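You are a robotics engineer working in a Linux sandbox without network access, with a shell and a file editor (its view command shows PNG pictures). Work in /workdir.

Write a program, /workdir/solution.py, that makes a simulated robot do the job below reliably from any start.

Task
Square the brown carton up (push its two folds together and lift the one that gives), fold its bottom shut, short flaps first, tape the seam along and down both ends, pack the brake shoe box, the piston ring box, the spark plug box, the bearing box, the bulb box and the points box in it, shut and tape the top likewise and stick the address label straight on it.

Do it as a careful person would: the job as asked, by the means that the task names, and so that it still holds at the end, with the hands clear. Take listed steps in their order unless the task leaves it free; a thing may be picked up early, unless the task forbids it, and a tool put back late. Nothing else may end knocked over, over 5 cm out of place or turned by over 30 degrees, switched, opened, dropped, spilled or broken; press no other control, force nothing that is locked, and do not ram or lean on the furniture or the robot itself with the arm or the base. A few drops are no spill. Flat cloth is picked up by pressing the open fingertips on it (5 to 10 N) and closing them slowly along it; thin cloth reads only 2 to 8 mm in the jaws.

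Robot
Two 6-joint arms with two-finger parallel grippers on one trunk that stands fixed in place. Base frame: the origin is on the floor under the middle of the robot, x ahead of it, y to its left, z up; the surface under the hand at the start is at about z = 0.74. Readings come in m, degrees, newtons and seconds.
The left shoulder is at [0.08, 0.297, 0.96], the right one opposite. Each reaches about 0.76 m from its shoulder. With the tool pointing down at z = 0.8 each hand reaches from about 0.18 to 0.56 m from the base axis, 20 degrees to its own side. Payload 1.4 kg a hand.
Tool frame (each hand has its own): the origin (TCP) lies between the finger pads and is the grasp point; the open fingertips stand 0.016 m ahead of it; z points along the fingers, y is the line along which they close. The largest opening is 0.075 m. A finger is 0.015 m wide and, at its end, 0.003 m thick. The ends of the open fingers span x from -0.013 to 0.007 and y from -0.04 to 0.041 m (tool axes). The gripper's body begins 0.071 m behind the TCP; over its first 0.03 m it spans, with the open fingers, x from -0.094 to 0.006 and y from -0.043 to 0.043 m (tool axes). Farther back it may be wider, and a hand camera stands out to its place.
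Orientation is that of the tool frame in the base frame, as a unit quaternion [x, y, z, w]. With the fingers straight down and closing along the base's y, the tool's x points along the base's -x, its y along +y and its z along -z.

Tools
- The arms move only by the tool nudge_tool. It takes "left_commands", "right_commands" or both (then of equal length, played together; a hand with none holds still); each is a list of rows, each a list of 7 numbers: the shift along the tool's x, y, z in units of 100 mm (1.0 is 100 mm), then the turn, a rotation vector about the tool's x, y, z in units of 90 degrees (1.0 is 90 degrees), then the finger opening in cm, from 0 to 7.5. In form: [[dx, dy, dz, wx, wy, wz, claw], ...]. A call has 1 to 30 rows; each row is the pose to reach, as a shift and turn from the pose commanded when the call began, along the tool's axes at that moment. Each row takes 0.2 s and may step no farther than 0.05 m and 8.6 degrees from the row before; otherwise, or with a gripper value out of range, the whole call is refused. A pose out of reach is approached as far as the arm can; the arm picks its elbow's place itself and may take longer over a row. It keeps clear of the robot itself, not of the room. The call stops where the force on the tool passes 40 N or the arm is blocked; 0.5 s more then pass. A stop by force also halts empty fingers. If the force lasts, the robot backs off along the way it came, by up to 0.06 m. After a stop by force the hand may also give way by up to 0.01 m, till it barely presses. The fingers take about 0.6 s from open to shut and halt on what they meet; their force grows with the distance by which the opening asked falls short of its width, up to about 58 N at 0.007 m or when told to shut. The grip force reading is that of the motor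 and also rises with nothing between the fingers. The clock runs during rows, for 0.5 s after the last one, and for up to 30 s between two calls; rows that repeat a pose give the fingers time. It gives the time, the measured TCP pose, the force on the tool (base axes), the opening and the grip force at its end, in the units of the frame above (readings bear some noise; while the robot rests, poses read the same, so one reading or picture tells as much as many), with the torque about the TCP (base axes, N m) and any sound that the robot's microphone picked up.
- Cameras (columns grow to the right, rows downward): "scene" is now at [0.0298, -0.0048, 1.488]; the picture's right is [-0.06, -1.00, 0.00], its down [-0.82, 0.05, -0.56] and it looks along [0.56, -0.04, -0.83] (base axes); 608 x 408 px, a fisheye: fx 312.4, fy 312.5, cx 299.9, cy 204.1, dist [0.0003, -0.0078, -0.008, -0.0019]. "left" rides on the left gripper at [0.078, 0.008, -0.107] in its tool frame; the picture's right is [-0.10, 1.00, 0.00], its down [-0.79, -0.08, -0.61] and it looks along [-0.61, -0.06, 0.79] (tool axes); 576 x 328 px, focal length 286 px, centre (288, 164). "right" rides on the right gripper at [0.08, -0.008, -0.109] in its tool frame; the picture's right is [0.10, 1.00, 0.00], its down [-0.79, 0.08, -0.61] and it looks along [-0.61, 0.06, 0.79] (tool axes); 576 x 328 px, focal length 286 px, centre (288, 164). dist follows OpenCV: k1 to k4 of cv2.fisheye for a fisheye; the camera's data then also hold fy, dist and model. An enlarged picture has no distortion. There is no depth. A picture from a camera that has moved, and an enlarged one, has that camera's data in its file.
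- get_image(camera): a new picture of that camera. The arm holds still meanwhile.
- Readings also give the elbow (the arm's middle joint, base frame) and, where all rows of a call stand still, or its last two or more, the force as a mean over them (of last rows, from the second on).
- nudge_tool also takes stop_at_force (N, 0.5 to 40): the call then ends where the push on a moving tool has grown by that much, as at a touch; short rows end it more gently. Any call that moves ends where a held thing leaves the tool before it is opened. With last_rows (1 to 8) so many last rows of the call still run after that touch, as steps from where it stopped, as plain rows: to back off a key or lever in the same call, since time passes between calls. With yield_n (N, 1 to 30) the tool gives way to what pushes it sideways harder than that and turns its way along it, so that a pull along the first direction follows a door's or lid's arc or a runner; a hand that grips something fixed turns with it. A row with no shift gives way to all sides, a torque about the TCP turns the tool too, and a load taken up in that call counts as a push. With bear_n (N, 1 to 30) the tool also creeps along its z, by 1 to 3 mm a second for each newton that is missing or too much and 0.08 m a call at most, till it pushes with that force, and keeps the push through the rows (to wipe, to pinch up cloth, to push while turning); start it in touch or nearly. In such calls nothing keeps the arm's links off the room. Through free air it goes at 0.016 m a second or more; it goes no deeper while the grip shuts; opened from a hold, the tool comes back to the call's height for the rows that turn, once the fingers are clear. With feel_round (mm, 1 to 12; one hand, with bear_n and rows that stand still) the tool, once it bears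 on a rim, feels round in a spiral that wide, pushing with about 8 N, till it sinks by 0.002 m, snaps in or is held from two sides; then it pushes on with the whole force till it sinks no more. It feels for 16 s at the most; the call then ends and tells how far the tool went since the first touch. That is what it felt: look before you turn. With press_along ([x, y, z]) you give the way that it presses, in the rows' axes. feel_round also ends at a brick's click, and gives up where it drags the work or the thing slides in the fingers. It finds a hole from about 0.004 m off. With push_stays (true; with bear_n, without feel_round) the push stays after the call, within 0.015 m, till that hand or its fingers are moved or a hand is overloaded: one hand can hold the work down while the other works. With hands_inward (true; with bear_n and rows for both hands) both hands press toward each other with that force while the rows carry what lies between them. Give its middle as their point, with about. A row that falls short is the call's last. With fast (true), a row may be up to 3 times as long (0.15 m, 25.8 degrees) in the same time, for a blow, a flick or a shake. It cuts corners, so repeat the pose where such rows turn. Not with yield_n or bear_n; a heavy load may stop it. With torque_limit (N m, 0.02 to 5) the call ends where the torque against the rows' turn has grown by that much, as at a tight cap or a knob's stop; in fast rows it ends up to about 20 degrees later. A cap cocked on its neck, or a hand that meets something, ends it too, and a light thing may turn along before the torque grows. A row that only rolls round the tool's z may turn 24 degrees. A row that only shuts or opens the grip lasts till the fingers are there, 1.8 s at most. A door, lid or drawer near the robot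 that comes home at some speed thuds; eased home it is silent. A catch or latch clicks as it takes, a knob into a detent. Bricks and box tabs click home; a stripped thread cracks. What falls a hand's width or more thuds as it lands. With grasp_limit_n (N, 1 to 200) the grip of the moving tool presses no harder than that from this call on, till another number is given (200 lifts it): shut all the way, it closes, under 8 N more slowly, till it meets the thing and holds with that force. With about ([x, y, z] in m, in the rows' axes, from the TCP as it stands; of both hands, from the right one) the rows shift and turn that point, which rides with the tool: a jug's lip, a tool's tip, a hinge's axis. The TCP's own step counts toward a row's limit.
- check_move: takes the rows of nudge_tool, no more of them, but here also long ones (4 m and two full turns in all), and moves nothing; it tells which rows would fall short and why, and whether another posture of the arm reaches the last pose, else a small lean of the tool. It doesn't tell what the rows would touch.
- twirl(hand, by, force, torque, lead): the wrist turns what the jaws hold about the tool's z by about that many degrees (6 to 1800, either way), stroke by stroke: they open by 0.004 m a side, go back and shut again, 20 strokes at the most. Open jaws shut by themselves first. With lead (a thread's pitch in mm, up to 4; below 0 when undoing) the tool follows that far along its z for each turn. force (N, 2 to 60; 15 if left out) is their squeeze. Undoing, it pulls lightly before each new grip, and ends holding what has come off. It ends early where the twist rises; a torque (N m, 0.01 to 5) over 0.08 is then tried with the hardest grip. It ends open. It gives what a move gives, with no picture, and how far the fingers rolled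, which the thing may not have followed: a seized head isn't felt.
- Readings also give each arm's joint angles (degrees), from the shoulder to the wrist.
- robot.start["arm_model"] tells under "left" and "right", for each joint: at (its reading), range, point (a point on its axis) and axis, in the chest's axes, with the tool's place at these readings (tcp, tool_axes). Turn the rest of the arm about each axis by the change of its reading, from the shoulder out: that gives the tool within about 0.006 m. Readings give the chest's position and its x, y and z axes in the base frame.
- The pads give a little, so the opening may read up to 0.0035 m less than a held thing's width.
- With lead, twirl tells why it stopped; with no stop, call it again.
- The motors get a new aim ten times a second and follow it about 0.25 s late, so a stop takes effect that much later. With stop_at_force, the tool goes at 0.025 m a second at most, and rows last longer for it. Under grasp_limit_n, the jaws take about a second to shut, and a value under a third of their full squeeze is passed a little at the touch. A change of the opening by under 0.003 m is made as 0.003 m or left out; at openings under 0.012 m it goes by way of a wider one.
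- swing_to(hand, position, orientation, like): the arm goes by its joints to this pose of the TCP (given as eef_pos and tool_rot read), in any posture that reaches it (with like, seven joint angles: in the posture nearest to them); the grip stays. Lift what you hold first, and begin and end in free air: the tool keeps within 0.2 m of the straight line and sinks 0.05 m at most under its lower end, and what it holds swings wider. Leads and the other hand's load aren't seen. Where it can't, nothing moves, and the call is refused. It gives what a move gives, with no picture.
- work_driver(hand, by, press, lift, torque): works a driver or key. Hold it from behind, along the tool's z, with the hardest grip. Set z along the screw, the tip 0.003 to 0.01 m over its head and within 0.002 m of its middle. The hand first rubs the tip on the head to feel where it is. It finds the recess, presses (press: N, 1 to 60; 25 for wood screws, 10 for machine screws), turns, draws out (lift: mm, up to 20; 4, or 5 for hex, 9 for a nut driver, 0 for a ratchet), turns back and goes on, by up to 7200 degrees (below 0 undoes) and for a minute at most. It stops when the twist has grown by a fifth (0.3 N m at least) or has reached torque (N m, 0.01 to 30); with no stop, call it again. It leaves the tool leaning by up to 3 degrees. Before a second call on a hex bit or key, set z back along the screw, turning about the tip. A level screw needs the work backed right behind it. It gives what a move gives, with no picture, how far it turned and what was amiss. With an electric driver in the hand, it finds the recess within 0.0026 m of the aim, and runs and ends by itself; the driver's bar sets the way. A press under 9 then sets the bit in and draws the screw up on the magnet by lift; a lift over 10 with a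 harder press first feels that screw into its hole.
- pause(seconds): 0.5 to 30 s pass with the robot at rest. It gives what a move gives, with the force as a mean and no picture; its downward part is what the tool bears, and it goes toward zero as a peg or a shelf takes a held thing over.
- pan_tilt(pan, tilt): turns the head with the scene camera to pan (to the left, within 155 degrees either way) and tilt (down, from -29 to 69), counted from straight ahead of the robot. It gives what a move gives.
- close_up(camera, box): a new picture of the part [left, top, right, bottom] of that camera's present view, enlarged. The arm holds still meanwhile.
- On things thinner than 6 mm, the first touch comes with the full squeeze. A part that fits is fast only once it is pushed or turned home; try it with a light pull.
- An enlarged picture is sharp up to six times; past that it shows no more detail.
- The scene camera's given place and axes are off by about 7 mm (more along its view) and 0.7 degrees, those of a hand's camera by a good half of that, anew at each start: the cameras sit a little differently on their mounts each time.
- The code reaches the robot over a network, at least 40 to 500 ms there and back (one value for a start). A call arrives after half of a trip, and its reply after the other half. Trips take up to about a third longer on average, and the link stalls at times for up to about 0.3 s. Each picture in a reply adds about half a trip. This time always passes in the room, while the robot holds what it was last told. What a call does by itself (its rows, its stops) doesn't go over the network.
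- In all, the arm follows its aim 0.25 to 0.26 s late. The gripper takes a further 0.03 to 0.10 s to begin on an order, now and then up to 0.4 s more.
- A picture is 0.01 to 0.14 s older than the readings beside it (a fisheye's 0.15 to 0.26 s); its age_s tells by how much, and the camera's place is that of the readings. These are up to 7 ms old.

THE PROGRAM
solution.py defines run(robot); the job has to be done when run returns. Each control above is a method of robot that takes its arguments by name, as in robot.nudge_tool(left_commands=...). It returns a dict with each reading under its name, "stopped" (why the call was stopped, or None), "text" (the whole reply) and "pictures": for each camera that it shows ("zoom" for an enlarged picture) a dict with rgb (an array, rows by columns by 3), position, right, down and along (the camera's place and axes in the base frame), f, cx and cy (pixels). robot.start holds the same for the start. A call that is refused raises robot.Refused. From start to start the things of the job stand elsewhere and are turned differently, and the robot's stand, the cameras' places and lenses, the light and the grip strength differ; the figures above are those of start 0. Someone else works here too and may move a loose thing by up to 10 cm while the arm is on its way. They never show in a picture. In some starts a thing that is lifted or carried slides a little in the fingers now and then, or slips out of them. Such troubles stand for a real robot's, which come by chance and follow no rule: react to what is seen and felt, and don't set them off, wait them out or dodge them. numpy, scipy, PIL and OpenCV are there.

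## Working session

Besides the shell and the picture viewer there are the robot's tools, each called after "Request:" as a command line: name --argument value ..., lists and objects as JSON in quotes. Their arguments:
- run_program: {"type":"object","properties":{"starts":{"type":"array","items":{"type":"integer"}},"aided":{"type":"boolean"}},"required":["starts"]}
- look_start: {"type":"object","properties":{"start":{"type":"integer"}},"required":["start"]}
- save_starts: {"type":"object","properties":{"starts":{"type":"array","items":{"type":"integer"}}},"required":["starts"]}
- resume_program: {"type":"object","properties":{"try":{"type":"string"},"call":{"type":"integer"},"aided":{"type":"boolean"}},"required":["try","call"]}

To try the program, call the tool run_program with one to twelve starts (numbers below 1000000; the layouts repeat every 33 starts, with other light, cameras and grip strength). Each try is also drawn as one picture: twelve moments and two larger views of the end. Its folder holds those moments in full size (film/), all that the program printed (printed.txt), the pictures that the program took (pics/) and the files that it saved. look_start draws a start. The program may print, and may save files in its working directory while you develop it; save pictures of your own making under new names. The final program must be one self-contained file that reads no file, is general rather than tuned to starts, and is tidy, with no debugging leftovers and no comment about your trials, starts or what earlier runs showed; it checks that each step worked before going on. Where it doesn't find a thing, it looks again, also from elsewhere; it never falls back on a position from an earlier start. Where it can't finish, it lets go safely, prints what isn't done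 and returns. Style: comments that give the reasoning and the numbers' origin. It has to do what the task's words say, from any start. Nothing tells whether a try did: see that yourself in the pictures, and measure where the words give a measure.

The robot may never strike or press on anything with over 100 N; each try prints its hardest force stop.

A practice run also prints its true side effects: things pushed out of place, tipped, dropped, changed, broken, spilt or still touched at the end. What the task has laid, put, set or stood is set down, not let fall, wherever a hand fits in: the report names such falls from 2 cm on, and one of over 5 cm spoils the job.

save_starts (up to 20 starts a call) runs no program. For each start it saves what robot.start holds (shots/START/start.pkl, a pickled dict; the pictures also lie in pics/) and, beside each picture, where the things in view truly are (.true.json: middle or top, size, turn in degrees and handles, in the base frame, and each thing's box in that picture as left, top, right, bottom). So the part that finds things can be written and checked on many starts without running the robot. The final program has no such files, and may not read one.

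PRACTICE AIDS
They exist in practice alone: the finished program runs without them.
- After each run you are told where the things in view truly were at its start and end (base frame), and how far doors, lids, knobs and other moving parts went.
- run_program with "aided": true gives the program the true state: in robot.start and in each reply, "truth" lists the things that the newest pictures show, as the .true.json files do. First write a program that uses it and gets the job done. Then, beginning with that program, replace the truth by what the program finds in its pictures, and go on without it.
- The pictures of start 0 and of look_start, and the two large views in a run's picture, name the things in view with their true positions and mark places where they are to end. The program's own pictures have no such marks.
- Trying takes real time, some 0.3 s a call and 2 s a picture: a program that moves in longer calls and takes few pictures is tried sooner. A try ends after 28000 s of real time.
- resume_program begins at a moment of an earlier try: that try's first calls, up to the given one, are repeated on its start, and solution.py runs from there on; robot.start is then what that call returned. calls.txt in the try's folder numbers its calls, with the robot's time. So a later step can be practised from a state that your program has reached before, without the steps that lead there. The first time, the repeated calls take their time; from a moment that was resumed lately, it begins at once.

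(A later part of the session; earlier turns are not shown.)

```bash
cd /workdir && cat src/g_boxes.py
```

```text
# ------------------------------------------------------------------------------------------ boxes

@dataclass
class Berth:
    """A box's place in the carton and how it is held for it.

    The hand fits into the carton only upright and in its near half, and its camera stops it 4 cm
    above the floor. So a box is taken by its near end with the fingers tilted forwards: with the
    hand upright again, its far end reaches down to the floor.
    """

    along: float  # where along the carton
    lean: float  # of the hand towards the nearer end wall, to keep its body off it
    floor: float  # the height of what it is put on, above the carton's floor
    tilt: float  # of the fingers when they take it
    height: float  # of the fingertips above its underside
    inset: float  # of the fingertips from its near end


# The low boxes go to the ends and the stack to the middle, which leaves the short flaps room to be
# bent in past level.
BERTHS = {
    "spark plug box": Berth(-0.077, -18, 0, 20, 0.013, 0.022),
    "points box": Berth(0.075, 18, 0, 20, 0.011, 0.018),
    "brake shoe box": Berth(-0.032, 0, 0, 10, 0.019, 0.026),
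    "bulb box": Berth(0.026, 0, 0, 10, 0.021, 0.02),
    "bearing box": Berth(0, 0, 0.038, 0, 0.009, 0.02),
    "piston ring box": Berth(0, 0, 0.06, 0, 0.007, 0.02),
}
BOX_GRIP = 20  # N: holds the heaviest box by its end, and dents none


@dataclass
class Grasp:
    """A way to take a box across its y, or with arrays for fields, many ways."""

    box: Block
    tilt: float  # of the fingers, towards the box's x
    inset: float
    height: float
    lean: float = 0.0  # the jaws may be out of level and askew; shutting, they bring the box round
    skew: float = 0.0

    @property
    def jaws(self):
        return min(WIDE, 2 * self.box.half[1] + 0.024)

    def pose(self):
        box = self.box
        inset, height = np.array(self.inset)[..., None], np.array(self.height)[..., None]
        return (box.centre + (inset - box.half[0]) * box.axes[..., 0] + (height - box.half[2]) * Z,
                box.axes @ rot(Z, self.skew) @ rot(X, self.lean) @ rot(Y, -self.tilt) @ DOWN)

    def ease(self, bench, arm, things):
        return bench.ease_from_above(arm, *self.pose(), things, self.jaws)

    def pick(self, index):
        return replace(self, **{key: value[index] for key, value in vars(self).items()
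                                if isinstance(value, np.ndarray)})


def facings(box):
    """The box with its x along each way from which the jaws can span it."""
    turns = [Block(box.centre, box.axes @ rot(Z, 90 * k), box.half[[k % 2, 1 - k % 2, 2]])
             for k in range(4)]
    return [turn for turn in turns if 2 * turn.half[1] < WIDE - 0.015]


def packing_grasp(bench, name, box, things):
    """The left hand's grasp for putting a box in its berth, or None if it lies awkwardly."""
    berth, found = BERTHS[name], [(0.6, None)]
    tilts = np.arange(-5.0, min(berth.tilt + 21, 31), 5)
    for facing in facings(box):
        if facing.half[0] >= facing.half[1] and facing.axes[0, 0] > -0.3:
            grasps = Grasp(facing, tilts, berth.inset, berth.height)
            ease = grasps.ease(bench, bench.left, things)
            merit = np.minimum(ease, 1.1) - 0.01 * abs(tilts - berth.tilt) * (ease > 0.9)
            found.append((merit.max(), grasps.pick(merit.argmax())))
    return max(found, key=lambda f: f[0])[1]


def carrying_grasps(bench, box, things):
    """The plainest grasp for each arm, facing and tilt, the best first."""
    found = []
    for arm, facing in product(bench.arms, facings(box)):
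        half = facing.half
        # Tilted beyond 50 degrees for reach, the hand has to stay high, or its camera would touch.
        tilt, depth = np.c_[grid(range(-10, 51, 4), half[2:]),
                            grid(range(52, 59, 2), {half[2], 0.009, 0.0065})]
        k, inset, lean, skew = grid(range(len(tilt)), (0.009, 0.014, 0.022, min(half[0], 0.04)),
                                    (-16, -7, 0, 7, 16), (-20, -10, 0, 10, 20))
        tilt, depth = tilt[k.astype(int)], depth[k.astype(int)]
        grasps = Grasp(facing, tilt, inset, 0, lean, skew)
        rise = grasps.jaws / 2 * abs(sin(lean))
        grasps.height = np.maximum(0.005 + 0.007 * abs(sin(tilt)) + rise, 2 * half[2] - depth)
        # How far below the box's top, and beyond its near end, the worse placed finger is.
        depth = 2 * half[2] - grasps.height - rise
        overlap = inset - half[1] * abs(sin(skew) / cos(skew))
        ease = grasps.ease(bench, arm, things)
        usable = (ease > 0.3) & (depth > 0.006) & (overlap > 0.008)
        merit = (np.minimum(ease, 1.2) - 0.006 * abs(tilt) - 0.02 * abs(lean) - 0.02 * abs(skew)
                 + np.minimum(overlap / half[0], 0.7) + np.minimum(depth / 0.01, 1)
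                 - 0.2 * (half[0] < half[1]))
        for low in range(-10, 59, 12):
            if (group := np.flatnonzero(usable & (tilt >= low) & (tilt < low + 12))).size:
                best = group[merit[group].argmax()]
                found.append((merit[best], arm, grasps.pick(best)))
    return sorted(found, key=lambda f: -f[0])


def take_box(bench, arm, name, grasp):
    rig, box = bench.rig, grasp.box
    offset = bench.descend(arm, name, Goal(*grasp.pose(), grasp.jaws))
    box = replace(box, centre=box.centre + offset)
    if grasp.inset < 0.015:  # so short a hold may not bear it: draw it nearer first
        rig.grip([arm], BOX_GRIP)
        goal, start, along = arm.aim, arm.tip, box.axes[:, 0]
        rig.move({arm: goal.moved(-0.017 * along)}, step=0.005, hold=1)
        box = replace(box, centre=box.centre + along * ((arm.tip - start) @ along))
        rig.release([arm], grasp.jaws)
        rig.move({arm: replace(goal, jaws=None)}, step=0.005, hold=1)
    axes = (rot(Y, -grasp.tilt) @ DOWN).T
    centre = axes @ ((box.centre - arm.tip) @ box.axes * (1, 0, 1))  # the jaws centre it
    bench.lift(arm, Load(name, Block(centre, axes, box.half), box, 2 * box.half[1]), BOX_GRIP)


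def free_places(bench, box, things, spacing):
    """A stack of places at which a box and the fingers beside it keep a spacing from all else."""
    edge, cell = bench.eyes.edge, 0.005
    xs, ys = np.arange(edge - 0.1, 0.85, cell), np.arange(-0.25, 0.8, cell)
    cells = grid(xs, ys, [TABLE + 0.004], [0]).T.reshape(len(xs), len(ys), 4)
    room = np.min([thing.gap(cells) for thing in things] + [cells[..., 0] - edge + spacing], 0)
    x, y, yaw = grid(np.arange(edge + 0.04, 0.68, 0.015), np.arange(-0.1, 0.64, 0.015),
                     range(-105, 106, 15))
    centres, axes = np.c_[x, y, x * 0 + TABLE + box.half[2]], rot(Z, yaw)
    lattice = grid(np.linspace(-1, 1, 7), np.linspace(-1, 1, 5), [0])
    footprint = lattice * (box.half + 0.014 * Y)[:, None]
    covered = (centres[..., None] + axes @ footprint)[:, :2] - vec(xs[0], ys[0])[:, None]
    free = room[tuple(np.rint(covered / cell).astype(int).swapaxes(0, 1))].min(1) > spacing
    return Block(centres[free], axes[free], box.half)


def awkwardness(bench, place, zone):
    """How bad a place, or each of a stack, is for a box that the left hand is to pack: in metres
    from the best one, which is straight ahead of the left arm with the box pointing at it."""
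    askew = bearing(place.axes[..., 0]) - bearing(place.centre - bench.left.base)
    length, width = place.half[:2]
    askew = wrap(askew + 90 * (length < width), 90 if length == width else 180)
    return (norm(place.centre[..., :2] - (0.42, 0.38)) + 0.001 * abs(askew)
            + 0.5 * intrudes(place, zone))


def intrudes(place, zone):
    points = grid(np.linspace(-1, 1, 5), (-1, 0, 1), [0]).T * place.half
    points = place.centre[..., None, :] + points @ np.swapaxes(place.axes, -1, -2)
    spheres = np.concatenate([points, 0 * points[..., :1]], -1)
    return np.any([part.gap(spheres).min(-1) < 0 for part in zone], 0)


def carry_box(bench, name, zone, spacing):
    """Carry a box out of the zone to where it can be taken for packing, or else part of the way.
    False if no arm can make it lie better than it does."""
    box = bench.items[name]
    things = bench.things(box)
    later = bench.things(box, bench.carton) + packing_place(bench).blocks()

    def cost(place):
        packable = packing_grasp(bench, name, place, later)
        return awkwardness(bench, place, zone) + 0.3 * (not packable)

    bar, plan = cost(box) - 0.04, None
    grasps = carrying_grasps(bench, box, things)
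    for merit, arm, grasp in grasps[:8]:
        handicap = 0.3 * (grasps[0][0] - merit)
        places = free_places(bench, grasp.box, things, spacing)
        rough = awkwardness(bench, places, zone) + handicap
        reached = slack(arm.inverse(*replace(grasp, box=places, lean=0, skew=0).pose())) > 8
        reached &= (norm(places.centre - box.centre) > 0.02) | (
            abs(wrap(bearing(places.axes[..., 0]) - yaw_of(grasp.box))) > 14)  # worth the while
        order = [k for k in np.argsort(rough) if reached[k] and rough[k] < bar][:900]
        places = Block(places.centre[order], places.axes[order], places.half)
        ease = replace(grasp, box=places, lean=0, skew=0).ease(bench, arm, things)
        for k in np.flatnonzero(ease > min(0.7, grasp.height / 0.02))[:40]:
            place = Block(places.centre[k], places.axes[k], places.half)
            if rough[order[k]] < bar and (full := cost(place) + handicap) < bar:
                bar, plan = full, (arm, grasp, place)
    if plan:
        arm, grasp, place = plan
        take_box(bench, arm, name, grasp)
        bench.put_down(arm, place)
        if place.half[0] < place.half[1]:
            bench.items[name] = lying(place.centre, yaw_of(place) + 90, box.half)
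    return bool(plan)


def turn_box(bench, name):
    """Push one end of a far box that lies crosswise, so that its other end swings towards the arm.
    Pushed at an end, a bar turns about the point 0.21 of its length past its middle."""
    box = bench.items[name]
    things, half = bench.things(box), box.half
    tilt, roll = grid(range(10, 71, 5), range(-90, 91, 30))
    found = [(0.5, None, None, None)]
    for arm in bench.arms:
        out = bearing(box.centre - arm.base)
        askew = wrap(out - yaw_of(box), 180)
        if abs(askew) < 30 or half[0] < 0.03 or norm((box.centre - arm.base)[:2]) < 0.48:
            continue
        sense, pivot = np.sign(askew), box.centre - 0.42 * half[0] * heading(out - askew)
        yaws = out - np.linspace(askew, 15 * sense, 6)
        stages = [lying(pivot + 0.42 * half[0] * heading(yaw), yaw, half) for yaw in yaws]
        touch = vec(half[0] - 0.01, -sense * half[1], 0.013 - half[2])
        tips = [stage.centre + stage.axes @ (touch - sense * gap * Y) for stage, gap in
                zip(stages[:1] + stages + stages[-1:], (0.02, *[0.002] * 6, 0.015))]
        axes = tilted(out, tilt, roll)
        ease = np.minimum(bench.ease_from_above(arm, tips[0], axes, things + [box], 0),
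                          bench.ease_from_above(arm, tips[-2], axes, things, 0))
        merit = np.minimum(ease, 1.2) - 0.003 * tilt - 0.001 * abs(roll)
        if min(part.gap(stages[-1].points()).min() for part in bench.fixtures) > 0:
            path = [Goal(tip, axes[merit.argmax()], 0) for tip in tips]
            found.append((merit.max(), arm, path, stages[-1]))
    _, arm, path, place = max(found, key=lambda f: f[0])
    if arm:
        bench.descend(arm, name, path[0])
        bench.rig.move({arm: path[1:]}, step=0.006)
        bench.items[name] = place
        bench.rig.move({arm: path[-1].moved(0.07 * Z)})
    return bool(arm)


def shift_box(bench, name, zone, depth=2):
    """Make one move towards a better place for a box; False if there is none. If the hands can't
    get at it, first move one of those that lie before it."""
    box = bench.see(name)
    if (any(carry_box(bench, name, zone, spacing) for spacing in (0.019, 0.01))
            or turn_box(bench, name)):
        bench.rest()
        return bool(bench.see(name))
    out = bearing(box.centre - bench.left.base)
    lane = lying(box.centre - 0.07 * heading(out), out, vec(0.15, 0.085, 0.05))
    others = sorted((other for other in bench.boxes()
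                     if depth and other != name and intrudes(bench.items[other], [lane])),
                    key=lambda other: norm(bench.items[other].centre - lane.centre))
    return any(shift_box(bench, other, zone + [lane], depth - 1) for other in others)


def packing_place(bench):
    """Where the carton stands for packing: near and a little to the left, for the left hand."""
    centre = vec(max(0.39, bench.eyes.edge + 0.075), max(0.08, bench.spot[1]), 0)
    return Carton(centre, 0, inverted=False)


def squaring_place(bench):
    """Where the flat carton is squared: the right hand needs room between it and the gun."""
    return Tube(vec(bench.spot[0] + 0.025, max(0.02, beside_gun(bench) + 0.34), 0), 0, 0)


def make_room(bench):
    """Clear the boxes from where the carton will be squared and turned, and from behind there."""
    x, y = squaring_place(bench).centre[:2]
    left = packing_place(bench).centre[1] + 0.11
    zone = [lying((0.5, left - 0.4), 0, vec(0.4, 0.4, 0.05)),
            lying((x - 0.01, max(y + 0.19, left + 0.04) - 0.4), 0, vec(0.16, 0.4, 0.05)),
            lying((x + 0.045, y + 0.15), 0, vec(0.06, 0.1, 0.05))]  # the left hand lies low here
    # Boxes are put down 5 mm clear of the zone, so that one put a little short may stay.
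    wider = [replace(part, half=part.half + 0.005) for part in zone]
    moves = dict.fromkeys(BOXES, 3)  # at worst the carton will push a box aside
    while amiss := [name for name in BOXES if moves[name] and intrudes(bench.items[name], zone)]:
        name = min(amiss, key=lambda name: norm(bench.items[name].centre - bench.left.base))
        moves[name] = moves[name] - 1 if bench.attempt(shift_box, name, wider) else 0


def pack_box(bench, name, grasp):
    rig, arm, berth, carton = bench.rig, bench.left, BERTHS[name], bench.carton
    take_box(bench, arm, name, grasp)
    held = arm.load.thing
    axes = carton.axes @ rot(X, berth.lean) @ rot(Y, 3) @ DOWN
    # The box ends 10 mm from the near wall, and the hand's body as far from the far one.
    hangs = -(held.corners() @ axes[2]).min()
    height = max(TABLE + 2 * CARD + berth.floor + hangs, 0.785 + 0.0003 * abs(berth.lean))
    inside = Goal(carton.at(-0.038, berth.along, 0) * FLAT + height * Z, axes)
    clear = carton.top + FLAP + 0.015 + hangs

    def at(z):
        return inside.moved(axes[:, 2] * (z - height) / axes[2, 2])

    bench.approach({arm: at(clear)})
    bench.check_hold(arm)
    for z in np.linspace(clear, height, 4)[1:]:
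        rig.move({arm: at(z)}, step=0.012, turn=4, hold=1)
        arm.correct([X, Y] if z < height + 0.01 else np.eye(3))
    bench.let_go(arm, arm.load.width + 0.007)
    rig.move({arm: at(clear)}, step=0.015)
    bench.rest(arm)


def pack_next(bench):
    """Pack a box that lies handy, or else make one lie so. The stack comes last."""
    slide(bench, packing_place(bench))
    lowest = min(BERTHS[name].floor for name in bench.boxes())
    names = sorted((name for name in bench.boxes() if BERTHS[name].floor == lowest),
                   key=lambda name: norm(bench.items[name].centre - bench.left.base))

    def grasp(name):
        return packing_grasp(bench, name, bench.items[name], bench.things(bench.items[name]))

    name = next(filter(grasp, names), names[0])
    carton = bench.carton.blocks()[0]  # the carton hides what lies close behind it
    zone = [Block(carton.centre + 0.08 * X, carton.axes, carton.half + (0.1, 0.045, 0))]
    try:
        bench.see(name)
    except Trouble as trouble:
        print(f"{trouble}; moving the carton aside")
    else:
        if grasp(name):
            return pack_box(bench, name, grasp(name))
        if any(shift_box(bench, other, zone) for other in names):
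            return
        if not carrying_grasps(bench, bench.items[name], bench.fixtures):
            raise Trouble(f"the {name} is out of reach")
    # The box may be hidden by the carton, or lie too close to it for the hand.
    slide(bench, replace(bench.carton, centre=bench.spot - 0.02 * Y, yaw=-70))
    if not shift_box(bench, name, zone):
        raise Trouble(f"the {name} can't be got at")


def pack(bench):
    for _ in range(4 * len(BOXES)):
        if not bench.boxes():
            return
        bench.attempt(pack_next)
    raise Trouble("the boxes don't come to hand")
```

```bash
cd /workdir && cat src/b_arm.py
```

```text
# ------------------------------------------------------------------------------------------- arms

# Joint ranges and link lengths are those of robot.start["arm_model"], less 2 degrees at each stop.
# The elbow (third joint) is straight at 13.8 degrees; bent to 24, it costs only 2 mm of reach.
JOINT_LOW = vec(-146, -86, 24, -86, 4, -116)
JOINT_HIGH = vec(171, 116, 173, 86, 176, 116)
UPPER_ARM, FOREARM, FOREARM_KINK, WRIST_LINK = 0.264, 0.25224, 13.761, 0.074
TIP_AHEAD = 0.016  # the fingertips stand this far ahead of the TCP
TIP_TO_WRIST = vec(-0.044, 0, -0.1823)  # in tool axes
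STIFFNESS = vec(80, 80, 80, 10, 10, 10)  # N m per radian: how the joints give under a steady push
WIDE, FULL_GRIP = 0.075, 200  # the largest opening; the grasp limit that stands for none
TOOL_DOWN = vec(0, 25, 105, 50, 90, 0)  # a posture in the middle of the work
STAND = Block(np.zeros(3), np.eye(3), vec(0.182, 0.45, 0.862))  # check_move keeps the hands out
FINGER_SPHERES, LINK_SPHERES = 42, 14  # of an arm's spheres, the first so many and the last
ARMS_APART = 0.06  # the robot stops a hand that comes within about 0.03 of the other arm's links


def slack(q):
    """Degrees left to the nearest joint stop; negative if a posture can't be taken."""
    return np.minimum(q - JOINT_LOW, JOINT_HIGH - q).min(-1)


@lru_cache
def hand_spheres(opening, camera_side):
    """The gripper in tool axes about the fingertips: wedge fingers, body, wrist, camera stalk."""
    spheres = []
    for z, back, thick in ((0, -0.006, 0.003), (-0.012, -0.015, 0.004), (-0.024, -0.025, 0.006),
                           (-0.036, -0.035, 0.01), (-0.049, -0.048, 0.014), (-0.061, -0.07, 0.019),
                           (-0.072, -0.094, 0.023)):
        spheres += [(x, side * (opening / 2 + thick), z, 0)
                    for x in np.linspace(back, 0.006, 3) for side in (-1, 1)]
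    for x, side in product((-0.094, -0.044, 0.006), (-1, 0, 1)):
        spheres += [(x, side * max(0.043, opening / 2 + 0.026), -0.082, 0),
                    (x, side * 0.043, -0.111, 0)]
    spheres += [(-0.044, 0, z, 0.03) for z in (-0.096, -0.126, -0.151)]
    spheres += [(0.086, 0.008 * camera_side, -0.138, 0.0135),
                (0.05, 0, -0.14, 0.007), (0.02, 0, -0.14, 0.007)]
    return np.array(spheres)


@dataclass
class Goal:
    """Where the fingertips are wanted, the opening (None keeps it), and the force to exert."""

    tip: np.ndarray
    axes: np.ndarray
    jaws: float = None
    push: np.ndarray = field(default_factory=lambda: np.zeros(3))

    def moved(self, by, **changes):
        return replace(self, tip=self.tip + by, **changes)


@dataclass
class Load:
    """What a hand holds, in tool axes about the fingertips."""

    name: str
    thing: object
    source: object = None  # the thing as it lay before, in the base frame
    width: float = 0.0  # between the jaws
    weight: float = 0.0
    contact: np.ndarray = field(default_factory=lambda: np.zeros(3))  # where a push acts


class Arm:
    """Kinematics and state of one arm. Poses are those of the point between the fingertips."""

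    def __init__(self, name):
        self.name = name
        self.side = 1 if name == "left" else -1
        self.base = vec(0.06, 0.3 * self.side, 0.96)
        self.flange = np.array([[1, 0, 0], [0, 0, -self.side], [0, self.side, 0]], float)
        self.trim = np.zeros(3)  # added to every aim, against friction and sag
        self.offsets, self.shift = np.zeros(6), np.zeros(3)  # true minus read: joints, base
        self.load = None
        self.tip = self.axes = self.joints = self.opening = None  # readings
        self.aim = self.sent = None  # the goal last asked for, and the pose sent for it

    def calibrate(self, offsets, shift):
        """Take joint offsets into account. The readings are nearly right with the tool pointing
        down, so the base is shifted to make up for the offsets there, and then by shift more."""
        self.offsets, self.shift = offsets, np.zeros(3)
        self.shift = shift + self.chain(TOOL_DOWN, raw=True)[0] - self.chain(TOOL_DOWN)[0]

    def read(self, reply):
        axes = Rotation.from_quat(reply[self.name + "_tool_rot"]).as_matrix()
        tip = reply[self.name + "_eef_pos"] + axes[:, 2] * TIP_AHEAD
        self.joints = self.inverse(tip + self.shift, axes) + self.offsets
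        self.tip, self.axes = self.chain(self.joints)[:2]
        self.opening = reply[self.name + "_opening"]

    def resync(self):
        """After a stop of either arm the robot takes the measured pose for the commanded one."""
        jaws = self.aim.jaws if self.aim else self.opening
        self.aim = Goal(self.tip, self.axes, jaws)
        self.sent = Goal(*self.chain(self.joints, raw=True)[:2], jaws)
        self.trim = np.zeros(3)

    def with_jaws(self, goal):
        return replace(goal, jaws=self.aim.jaws) if goal.jaws is None else goal

    def chain(self, q, raw=False):
        """For joint readings (one set or a stack): tip, tool axes, joint points and joint axes.
        With raw, as the robot itself reckons them."""
        base = self.base if raw else self.base + self.shift
        q = np.moveaxis(q if raw else q + self.offsets, -1, 0)
        swivel = rot(Z, -self.side * q[0])
        up, across = swivel[..., 2], swivel[..., 1]
        upper, fore, link = (swivel @ rot(Y, a) for a in
                             (q[1], q[1] + q[2] - FOREARM_KINK, q[1] + q[2] + q[3]))
        shoulder = base + 0.02 * swivel[..., 0]
        elbow = shoulder + UPPER_ARM * upper[..., 2]
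        cuff = elbow + FOREARM * fore[..., 2]
        wrist = cuff + WRIST_LINK * link[..., 2]
        axes = link @ rot(X, -self.side * q[4]) @ self.flange @ rot(Z, -self.side * q[5])
        points = [base + 0 * wrist, shoulder, elbow, cuff, wrist, wrist]
        hinges = [-self.side * up, across, across, across, -self.side * link[..., 0],
                  -self.side * axes[..., 2]]
        return wrist - axes @ TIP_TO_WRIST, axes, np.stack(points, -2), np.stack(hinges, -2)

    def inverse(self, tip, axes):
        """Joint readings for a pose or a stack. Out of reach, the elbow is below its range."""
        reach = tip + axes @ TIP_TO_WRIST - self.base - self.shift
        swivel = bearing(reach)
        local = rot(Z, -swivel) @ axes
        pitch = np.degrees(np.arctan2(local[..., 0, 2], local[..., 2, 2]))
        out = norm(reach[..., :2]) - 0.02 - WRIST_LINK * sin(pitch)
        up = reach[..., 2] - WRIST_LINK * cos(pitch)
        bend = (out**2 + up**2 - UPPER_ARM**2 - FOREARM**2) / (2 * UPPER_ARM * FOREARM)
        elbow = np.degrees(np.arccos(np.clip(bend, -1, 1)))
        lift = np.degrees(np.arctan2(out, up)
                          - np.arctan2(FOREARM * sin(elbow), UPPER_ARM + FOREARM * cos(elbow)))
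        elbow = elbow + FOREARM_KINK - 170 * np.maximum(0, bend - 1)
        wrist = np.degrees(np.arccos(np.clip(-self.side * local[..., 1, 2], -1, 1)))
        roll = bearing((rot(Y, -pitch) @ local)[..., 0, :])
        return np.stack([-self.side * swivel, lift, elbow, wrap(pitch - lift - elbow), wrist,
                         self.side * roll], -1) - self.offsets

    def solve(self, tip, axes):
        """Joint angles within range. If need be the tool leans, so that the tip stays on target."""
        q = self.inverse(tip, axes)
        start = np.clip(q, JOINT_LOW, JOINT_HIGH)
        if np.array_equal(q, start):
            return q

        def miss(joints):
            there, held, _, _ = self.chain(joints)
            return np.r_[(there - tip) * 1e4, turn_between(axes, held)]  # 1 mm counts as 10 degrees

        return least_squares(miss, start, bounds=(JOINT_LOW - 1e-6, JOINT_HIGH + 1e-6), xtol=1e-4).x

    def command(self, goal):
        """The pose to send, so that the soft joints end up at the goal and exert its push."""
        q = self.solve(goal.tip + self.trim, goal.axes)
        tip, axes, points, hinges = self.chain(q)
        forces = [(tip, goal.push)]
        if self.load:
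            forces = [(tip + axes @ self.load.contact, goal.push),
                      (tip + axes @ self.load.thing.centre, Z * self.load.weight)]
        torque = sum((hinges * np.cross(at - points, force)).sum(1) for at, force in forces)
        q = np.clip(q + np.degrees(torque / STIFFNESS), JOINT_LOW, JOINT_HIGH)
        return Goal(*self.chain(q, raw=True)[:2], goal.jaws)

    def spheres(self, q, opening=None):
        """The hand, its load and the links, for one or more postures."""
        tip, axes, points, hinges = self.chain(q)
        hand = hand_spheres(self.aim.jaws if opening is None else opening, self.side)
        if self.load:
            hand = np.vstack([hand, self.load.thing.points()])
        _, shoulder, elbow, cuff, wrist, _ = np.moveaxis(points, -2, 0)
        bend = elbow + 0.06 * np.cross(unit(cuff - elbow), hinges[..., 2, :])  # the forearm's kink
        links = [wrist, wrist + hinges[..., 4, :] * self.side * 0.05, cuff, elbow]
        links += [lerp(a, b, t) for a, b in ((cuff, bend), (elbow, shoulder))
                  for t in (0.2, 0.4, 0.6, 0.8, 1)]
        centres = np.concatenate([tip[..., None, :] + hand[:, :3] @ np.swapaxes(axes, -1, -2),
                                  np.stack(links, -2)], -2)
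        radii = np.r_[hand[:, 3], 0.035, 0.035, [0.046] * 7, [0.05] * 5]
        return np.concatenate([centres, centres[..., :1] * 0 + radii[:, None]], -1)

    def contact(self, pose=None):
        """The working point (the fingertips, or that of a held tool) in a pose or as read."""
        pose = pose or self
        return pose.tip + pose.axes @ self.load.contact if self.load else pose.tip

    def holding(self, place):
        """The goal that brings what is held to a place."""
        axes = place.axes @ self.load.thing.axes.T
        return Goal(place.centre - axes @ self.load.thing.centre, axes, 0)

    def holds(self):
        """The pads give, so the opening reads up to 3.5 mm less than the width."""
        return -0.007 < self.opening - self.load.width < 0.004

    def correct(self, along=np.eye(3), gain=0.7):
        """Trim away the present position error along those directions in which nothing touches."""
        error = self.contact(self.aim) - self.contact()
        for direction in along:
            self.trim = self.trim + gain * direction * np.clip(error @ direction, -0.012, 0.012)
        self.trim = np.clip(self.trim, -0.02, 0.02)
        return max(abs(error @ direction) for direction in along)


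class Rig:
    """Both arms: straight moves in contact, and planned moves through free air."""

    def __init__(self, robot):
        self.robot = robot
        self.left, self.right = self.arms = Arm("left"), Arm("right")
        self.heard = []
        self.adrift = False
        self.random = np.random.default_rng(0)
        self.read(robot.start)
        for arm in self.arms:
            arm.resync()

    def read(self, reply):
        if "left_eef_pos" in reply:
            for arm in self.arms:
                arm.read(reply)
        for line in reply["text"].splitlines():
            if line.startswith("heard:"):
                self.heard += line[6:].replace(",", " ").split()
        return reply

    def pause(self, seconds):
        self.read(self.robot.pause(seconds=seconds))

    def anchor(self, arm):
        """Rows are relative, and a stop leaves their origin some mm in doubt. This move is not."""
        pose = arm.sent
        self.read(self.robot.swing_to(
            hand=arm.name, position=(pose.tip - TIP_AHEAD * pose.axes[:, 2]).tolist(),
            orientation=Rotation.from_matrix(pose.axes).as_quat().tolist()))

    def send(self, poses, **options):
        """Play lists of poses {arm: [Goal]} together, split into the rows and calls allowed."""
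        rows = {arm: [arm.sent] for arm in poses}
        for k in range(len(next(iter(poses.values())))):
            legs = {arm: (rows[arm][-1], poses[arm][k]) for arm in poses}
            count = max(steps(*leg, 0.035, 7.5) for leg in legs.values())
            for arm, leg in legs.items():
                rows[arm] += [blend(*leg, (i + 1) / count) for i in range(count)]
        for first in range(1, len(next(iter(rows.values()))), 30):
            commands = {arm.name + "_commands": [row(arm.sent, p) for p in path[first:first + 30]]
                        for arm, path in rows.items()}
            reply = self.read(self.robot.nudge_tool(**commands, **options))
            for arm, path in rows.items():
                arm.sent = path[first:first + 30][-1]
            if reply["stopped"] or "out of reach" in reply["text"]:
                for arm in self.arms:
                    arm.resync()
                self.adrift = True
                raise Trouble(reply["stopped"] or "a pose was out of reach")

    def move(self, paths, step=0.02, turn=6, hold=0, **options):
        """Straight lines through {arm: goal or list of goals}; step and turn are per 0.2 s row."""
        paths = {arm: path if isinstance(path, list) else [path] for arm, path in paths.items()}
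        poses = {arm: [] for arm in paths}
        for goals in zip(*paths.values()):
            goals = [arm.with_jaws(goal) for arm, goal in zip(paths, goals)]
            count = max(steps(arm.aim, goal, step, turn) for arm, goal in zip(paths, goals))
            for arm, goal in zip(paths, goals):
                poses[arm] += [arm.command(blend(arm.aim, goal, (i + 1) / count))
                               for i in range(count)]
                arm.aim = goal
        self.send({arm: path + path[-1:] * hold for arm, path in poses.items()}, **options)

    def settle(self, *arms, within=0.0015):
        """Trim the arms onto their aims; they have to be in free air."""
        for _ in range(4):
            if max(arm.correct() for arm in arms) < within:
                break
            self.move({arm: arm.aim for arm in arms}, hold=1)

    def grip(self, arms, force):
        """A row lasts until the fingers are there only if it changes nothing else."""
        self.move({arm: [arm.aim, replace(arm.aim, jaws=0)] for arm in arms}, hold=3,
                  grasp_limit_n=force)

    def release(self, arms, opening):
        self.move({arm: replace(arm.aim, jaws=opening) for arm in arms}, hold=4,
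                  grasp_limit_n=FULL_GRIP)

    def other(self, arm):
        return self.right if arm is self.left else self.left

    def clearance(self, arm, q, things, opening=None):
        return self.gaps(arm, q, things, opening).min(0)

    def gaps(self, arm, q, things, opening):
        """The arm's distances to the table, each of the things, its stand and the other arm."""
        body = arm.spheres(q, opening)
        hand = body[..., :-LINK_SPHERES, :]
        gaps = [body[..., 2] - body[..., 3] - TABLE] + [thing.gap(body) for thing in things]
        gaps.append(STAND.gap(hand[..., :len(hand_spheres(0, arm.side)), :]))
        gaps.append(norm(hand[..., :2]) - hand[..., 3] - 0.09)  # the head's mast
        gaps.append(norm(hand[..., :2] - arm.base[:2]) - hand[..., 3] - 0.075)  # own shoulder
        gaps.append(apart(body, self.other(arm).spheres(self.other(arm).joints)[::2]))
        return np.array([gap.min(-1) for gap in gaps])

    def route(self, arm, start, end, things, opening):
        """Postures from start to end that keep 2 cm off everything and 6 cm off the other arm, or
        less near the two ends."""
        ends = np.array([start, end])
        tips, gaps = arm.chain(ends)[0], self.gaps(arm, ends, things, opening)
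        margins = np.r_[[0.02] * (len(gaps) - 1), ARMS_APART][:, None]

        def free(*corners):
            q = np.vstack([np.linspace(a, b, int(abs(b - a).max() / 2.5) + 2)
                           for a, b in zip(corners, corners[1:])])
            needed = (gaps[:, None] - 0.003 + 0.2 * cdist(arm.chain(q)[0], tips)).min(-1)
            return (self.gaps(arm, q, things, opening) >= np.minimum(needed, margins)).all()

        if free(start, end):
            return [start, end]
        # Grow a random tree from either end, each node kept as the path that leads to it.
        trees = [[[start]], [[end]]]
        for k in range(2000):
            own, other = trees[k % 2], trees[1 - k % 2]
            path = own[self.random.integers(len(own))]
            q = np.clip(path[-1] + self.random.normal(0, 1, 6) * vec(9, 9, 9, 12, 12, 15),
                        JOINT_LOW, JOINT_HIGH)
            if free(path[-1], q):
                own.append(path + [q])
                nearest = min(other, key=lambda p: norm(p[-1] - q))
                if free(q, nearest[-1]):
                    return tightened((own[-1] + nearest[::-1])[::-1 if k % 2 else 1], free)
        raise Trouble(f"no free way for the {arm.name} arm")

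    def way(self, arm, goal, things):
        """One posture a row on the way to a goal, no part of the hand faster than 0.14 m/s."""
        start, end = arm.solve(arm.aim.tip, arm.aim.axes), arm.solve(goal.tip, goal.axes)
        route = self.route(arm, start, end, things, max(goal.jaws, arm.aim.jaws))
        postures = []
        for a, b in zip(route, route[1:]):
            swept = norm(np.diff(arm.spheres(np.linspace(a, b, 5))[..., :3], axis=0)).sum(0).max()
            count = int(max(swept / 0.028, abs(b - a).max() / 7)) + 1
            postures += list(np.linspace(a, b, count + 1)[1:])
        return postures

    def travel(self, goals, things):
        """Go to {arm: goal} through free air; both at once unless they would come too close."""
        goals = {arm: arm.with_jaws(goal) for arm, goal in goals.items()}
        ways = {arm: self.way(arm, goal, things) for arm, goal in goals.items()}
        count = max(map(len, ways.values())) + 1
        ways = {arm: way + way[-1:] * (count - len(way)) for arm, way in ways.items()}
        if len(ways) == 2:
            bodies = zip(*(arm.spheres(np.array(way)) for arm, way in ways.items()))
            gaps = [apart(a, b).min() for a, b in bodies]
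            if min(gaps) < min(ARMS_APART, gaps[0], gaps[-1]) - 0.003:
                for arm, goal in goals.items():
                    self.travel({arm: goal}, things)
                return
        for arm, goal in goals.items():
            arm.aim, arm.trim = goal, np.zeros(3)
        self.send({arm: [arm.command(Goal(*arm.chain(q)[:2], arm.aim.jaws)) for q in way]
                   for arm, way in ways.items()})


def tightened(path, free):
    """A path with its needless corners left out, and the others drawn in, joint by joint."""
    for share in (1, 0.5, 0.25):
        for k in range(len(path) - 2, 0, -1):
            before, after = path[k - 1], path[k + 1]
            if free(before, after):
                del path[k]
                continue
            for joint in np.eye(6):
                nearer = lerp(path[k], (before + after) / 2, share * joint)
                if free(before, nearer, after):
                    path[k] = nearer
    return path


def apart(spheres, others):
    """Distances between two arms, less 0.012 for the parts that the spheres leave out."""
    distances = cdist(spheres[..., :3].reshape(-1, 3), others[:, :3]) - others[:, 3]
    return distances.min(1).reshape(spheres.shape[:-1]) - spheres[..., 3] - 0.012


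def steps(a, b, step, turn):
    """How many rows it takes from one goal to the next; a force builds up by 3 N a row."""
    return int(max(norm(b.tip - a.tip) / step, norm(turn_between(a.axes, b.axes)) / turn,
                   norm(b.push - a.push) / 3) - 1e-6) + 1


def blend(a, b, t):
    return Goal(lerp(a.tip, b.tip, t), a.axes @ turned(turn_between(a.axes, b.axes) * t), b.jaws,
                lerp(a.push, b.push, t))


def row(origin, pose):
    """A pose as a row of nudge_tool: the TCP's shift in 0.1 m, the turn in 90 degrees, cm."""
    shift = pose.tip - origin.tip - (pose.axes[:, 2] - origin.axes[:, 2]) * TIP_AHEAD
    return [*(shift @ origin.axes * 10).tolist(),
            *(turn_between(origin.axes, pose.axes) / 90).tolist(),
            float(np.clip(pose.jaws, 0, WIDE) * 100)]
```

```bash
cd /workdir && sed -n 1,215p src/e_eyes.py
```

```text
# ------------------------------------------------------------------------------------------ sight

HEAD_TILT = 55  # from here the whole table is in view
STATION = 1.1  # this job has so much of the table, from the wall; beyond lie another job's parts
BRIGHT_COLOURS = ("blue", "green", "red", "orange", "yellow")
# The last 0.04 of the shut fingers in tool axes: a wedge, measured in enlarged pictures.
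FINGERS = vec(*((x, side * y, z) for z, back, y in ((0, -0.0047, 0.0013), (-0.04, -0.0363, 0.0085))
                for x in (back, 0.007) for side in (-1, 1)))


def long_way(points):
    """The bearing, within 90 degrees of straight ahead, along which the points spread most."""
    return wrap(bearing(np.linalg.eigh(np.cov(points[:, :2].T))[1][:, 1]), 180)


def top_agrees(view, carton):
    """Lying or standing, the carton has much the same outline. But an open top is as dark as the
    table, card is brighter by 0.4 or more in the logarithm, and a taped seam is orange."""
    corners = np.vstack(carton.parts())
    strip = grid(np.linspace(-0.02, 0.02, 8), np.linspace(-0.07, 0.07, 16), [0]).T @ carton.axes.T
    points = corners.mean(0) * FLAT + corners[:, 2].max() * Z + strip[None]
    shut = np.median(view.sample(view.light, points)) > view.table_light() + 0.25
    if shut and view.sample(view.mask("orange", "yellow"), points).mean() < 0.2:
        return isinstance(carton, Tube)
    return isinstance(carton, Carton) and carton.taped == shut


def fingertip_shift(view, arm, likeness):
    """How far right and down of their reckoned place a view shows the shut fingertips, or None.
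    The likeness is above 0 where a pixel looks like the fingers."""
    wedge = FINGERS @ arm.axes.T

    def tip(p):
        return arm.tip + view.axes[:, :2] @ p

    def around(p):
        return likeness.clip(-1, 1) * view.cover(np.r_[tip(p), 0][None], 0.022)

    # Uncalibrated, camera and arm together may be 3 cm off, so a coarse search comes first.
    shift = max(grid(*[np.linspace(-0.03, 0.03, 13)] * 2).T,
                key=lambda p: (around(p) * (view.draw([tip(p) + wedge]) - 0.5)).sum())
    for _ in range(2):
        weights = around(shift)
        shift, score = view.fit(weights, lambda p: [tip(p) + wedge], shift, (0.002, 0.002))
    return shift if score > 0.9 * weights.clip(0).sum() > 0 else None


class Eyes:
    """Finds things with the head camera, and guides a grasp with the camera on the hand."""

    def __init__(self, rig):
        self.rig = rig
        self.mount, self.cast = np.zeros(6), np.zeros(2)
        self.hands = {arm.name: (self.mount, self.cast) for arm in rig.arms}  # for their cameras
        self.pan = self.head = self.edge = self.wall = self.card = None

    def turn(self, pan):
        if pan != self.pan:
            self.rig.read(self.rig.robot.pan_tilt(pan=pan, tilt=HEAD_TILT))
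            self.pan = pan
            self.head = self.rig.robot.get_image(camera="scene")["pictures"]["scene"]

    def seek(self, what, find, *args):
        """What find(*args) finds, if need be with the head turned to either side."""
        for pan in (0, 20, -20):
            self.turn(pan)
            if found := find(*args):
                self.turn(0)
                return found
        self.turn(0)
        raise Trouble(f"{what} is not to be seen")

    def view(self, point, size, shrink=2):
        """An enlarged picture of that size around a point, knowing what the arms hide in it."""
        head = self.head
        ray = point - head["position"]
        aside = vec(ray @ head["right"], ray @ head["down"])
        angle = np.arctan2(norm(aside), ray @ head["along"])  # a fisheye's radius grows with it
        radius = min(size / 2 * head["f"] / norm(ray), 200)
        limits = head["rgb"].shape[1::-1]
        pixel = np.clip(vec(head["cx"], head["cy"]) + head["f"] * angle * unit(aside),
                        radius, vec(*limits) - radius)
        box = np.r_[pixel - radius, pixel + radius].astype(int).tolist()
        reply = self.rig.read(self.rig.robot.close_up(camera="scene", box=box))
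        view = View(reply["pictures"]["zoom"], self.mount, self.cast, shrink)
        for arm in self.rig.arms:
            body = view.cover(arm.spheres(arm.joints, arm.opening), 0.025)
            view.hidden |= body & ~view.mask("card", "wood", *BRIGHT_COLOURS)
        return view

    def balance(self):
        """Find the camera's colour cast: at first as that which gives most pixels the colours of
        the table and the carton, and then more exactly from the carton alone."""
        view = self.view(vec(0.45, 0, TABLE), 0.8)
        table = view.chroma[view.draw(lying((0.46, 0.08), 0, vec(0.16, 0.4, 0)).parts()) > 0][::10]
        casts = grid(*[np.arange(-0.26, 0.265, 0.01)] * 2).T
        wood, card = ((cdist(casts + colour, table) < 0.04).sum(1)
                      for colour in (WOOD_COLOUR, CARD_COLOUR))
        cast = casts[np.argmax(wood * card)]
        for _ in range(4):
            self.cast = self.cast + cast
            view.chroma -= cast
            patches = view.patches(view.mask("card") & (view.light > view.table_light()), 0.002)
            if not patches:
                return False
            columns, rows = max(patches, key=len).T
            cast = np.median(view.chroma[rows, columns], 0) - CARD_COLOUR
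        return True

    def room(self):
        """Find the table's near edge, its right end (a wall) and the standing instruction card."""
        view = self.view(vec(0.45, -0.15, TABLE), 1.0, shrink=1)
        xs, ys = np.arange(0.12, 0.9, 0.002), np.arange(-0.7, 0.4, 0.004)
        points = grid(xs, ys, [TABLE]).T.reshape(len(xs), len(ys), 3)
        light, wood, grey = (view.sample(image, points) for image in
                             (view.light, view.mask("wood"), view.mask("grey")))
        # The floor is wooden too, but the table's edge shows as a step in brightness all along.
        counted = (wood[4:] > 0) & (abs(ys) < 0.4)
        step = np.ma.median(np.ma.array(light[4:] - light[:-4], mask=~counted), 1).filled(0)
        step[(xs[4:] > 0.42) | (counted.sum(1) < 50)] = 0
        self.edge = edge = xs[np.flatnonzero(step > 0.6 * step.max()).max()]
        front = (xs > edge + 0.01) & (xs < edge + 0.09)
        self.wall = ys[np.flatnonzero(wood[front].mean(0) > 0.6).min()]
        # The card is the only grey thing on the table that is over 0.2 wide.
        grey[xs < edge + 0.3] = grey[xs > edge + 0.58] = grey[:, ys < self.wall + 0.2] = 0
        wide = cv2.morphologyEx(grey, cv2.MORPH_CLOSE, np.ones((5, 9)))
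        wide = cv2.morphologyEx(wide, cv2.MORPH_OPEN, np.ones((3, 51)), borderValue=0)
        rows, columns = np.nonzero(wide)
        if not len(rows):
            return False
        foot = columns[rows < rows.min() + 12]
        ends = ys[foot.min()], ys[foot.max()]
        self.card = lying((xs[rows.min()] + 0.1, np.mean(ends)), 0,
                          vec(0.1, np.ptp(ends) / 2, 0.17))
        return True

    def exposure(self, arm, q):
        """How far the line of sight to the fingertips passes from the rest of the arm."""
        tip, body = arm.chain(q)[0][..., None, :], arm.spheres(q, 0)[..., FINGER_SPHERES:, :]
        sight = unit(self.head["position"] - tip)
        return (norm(np.cross(body[..., :3] - tip, sight)) - body[..., 3]).min(-1)

    def fingertip(self, arm):
        """The shut fingertips as the head sees them: a view and their pixel, or None."""
        if self.exposure(arm, arm.joints) < 0.03:  # the body's corner would be taken for them
            return None
        view = self.view(arm.tip, 0.13, shrink=1)
        shift = fingertip_shift(view, arm, (0.2 - view.chroma.sum(-1)) / 0.1)  # wood has 0.35
        return None if shift is None else (view, view.project(arm.tip + view.axes[:, :2] @ shift))

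    def hand_view(self, arm):
        """The picture of a hand's camera, which is placed by the calibrated pose of the hand."""
        reply = self.rig.read(self.rig.robot.get_image(camera=arm.name))
        view = View(reply["pictures"][arm.name], *self.hands[arm.name])
        tip, axes, _, _ = arm.chain(arm.joints, raw=True)
        turn = arm.axes @ axes.T
        view.position, view.axes = arm.tip + turn @ (view.position - tip), turn @ view.axes
        return view

    def calibrate_hand(self, arm):
        """A hand camera's colour cast and mounting error, from the shut fingers on bare table."""
        view, (mount, cast) = self.hand_view(arm), self.hands[arm.name]
        table = view.cover(np.r_[arm.tip, 0][None], 0.03)
        fingers = view.draw([arm.tip + FINGERS @ arm.axes.T]) > 0
        tone = view.light + view.chroma.sum(-1)  # the fingers are both darker and greyer
        level = (np.median(tone[table & ~fingers]) + np.median(tone[table & fingers])) / 2
        if (shift := fingertip_shift(view, arm, (level - tone) / 0.1)) is not None:
            mount = mount - np.r_[shift, np.zeros(4)]
        self.hands[arm.name] = mount, cast + np.median(view.chroma[table & ~fingers], 0) - WOOD_COLOUR

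    def carton(self, guesses, others=()):
        """The carton, as whichever of the guesses explains the picture best once fitted to it."""
        tumbled = type(guesses[0]) is not type(guesses[-1])
        for size in (0.56, 0.9):
            view = self.view(guesses[0].blocks()[0].centre + 0.02 * Z, size)
            view.hidden |= (view.draw(others) > 0) | view.mask(*BRIGHT_COLOURS)  # tape, boxes
            if guesses[0].taped:  # it may bear the label
                view.hidden |= view.mask("grey") & (view.draw(guesses[0].parts()) > 0)
            likeness = view.likeness_to_card()
            card = (likeness > 0) & ~view.hidden
            # What the card encloses is its dark inside, the boxes in it or the label.
            enclosed = binary_fill_holes(binary_closing(card, iterations=2))
            view.hidden |= (view.glare | enclosed) & ~card
            weights = np.where(view.hidden, 0, likeness)
            patches = view.patches(card, 0.0035)
            if not patches:
                continue

            def fitted(guess, rank):
                prior = np.r_[0, 0, 0, 2e-4, [3e-4] * 4][:len(guess.scales)]
                p, score = view.fit(weights, lambda p: guess.having(p).parts(), guess.numbers(),
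                                    guess.scales, prior)
                shape = view.draw(guess.having(p).parts())
                area = sum(weights[rows, columns].sum()
                           for columns, rows in map(np.transpose, patches)
                           if len(rows) > 0.2 * shape.sum() or shape[rows, columns].mean() > 0.3)
                quality = score / max(area, (weights * shape).clip(0).sum(), 1)
                quality -= 0.1 * (tumbled and not top_agrees(view, guess.having(p)))
                return quality - 0.008 * rank, guess.having(p)  # a near tie goes to the likelier

            found = [fitted(guess, rank) for rank, guess in enumerate(guesses)]
            # If it has moved, or may have been turned over, start also from where the colour is.
            if max(f[0] for f in found) < 0.95 or tumbled:
                for (rank, guess), turn in product(enumerate(guesses), (0, -30, 30)):
                    pixels = np.argwhere(view.draw(guess.parts()))[:, ::-1].mean(0)
                    now, before = view.locate(vec(np.vstack(patches).mean(0), pixels), TABLE + 0.08)
                    found.append(fitted(replace(guess, centre=guess.centre + now - before,
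                                                yaw=guess.yaw + turn), rank))
            quality, best = max(found, key=lambda f: f[0])
            if quality > 0.9:
                return best
        return None

    def short_flaps_down(self, carton):
        """For the left flap and the right. The outline doesn't tell, as the camera sees them
```

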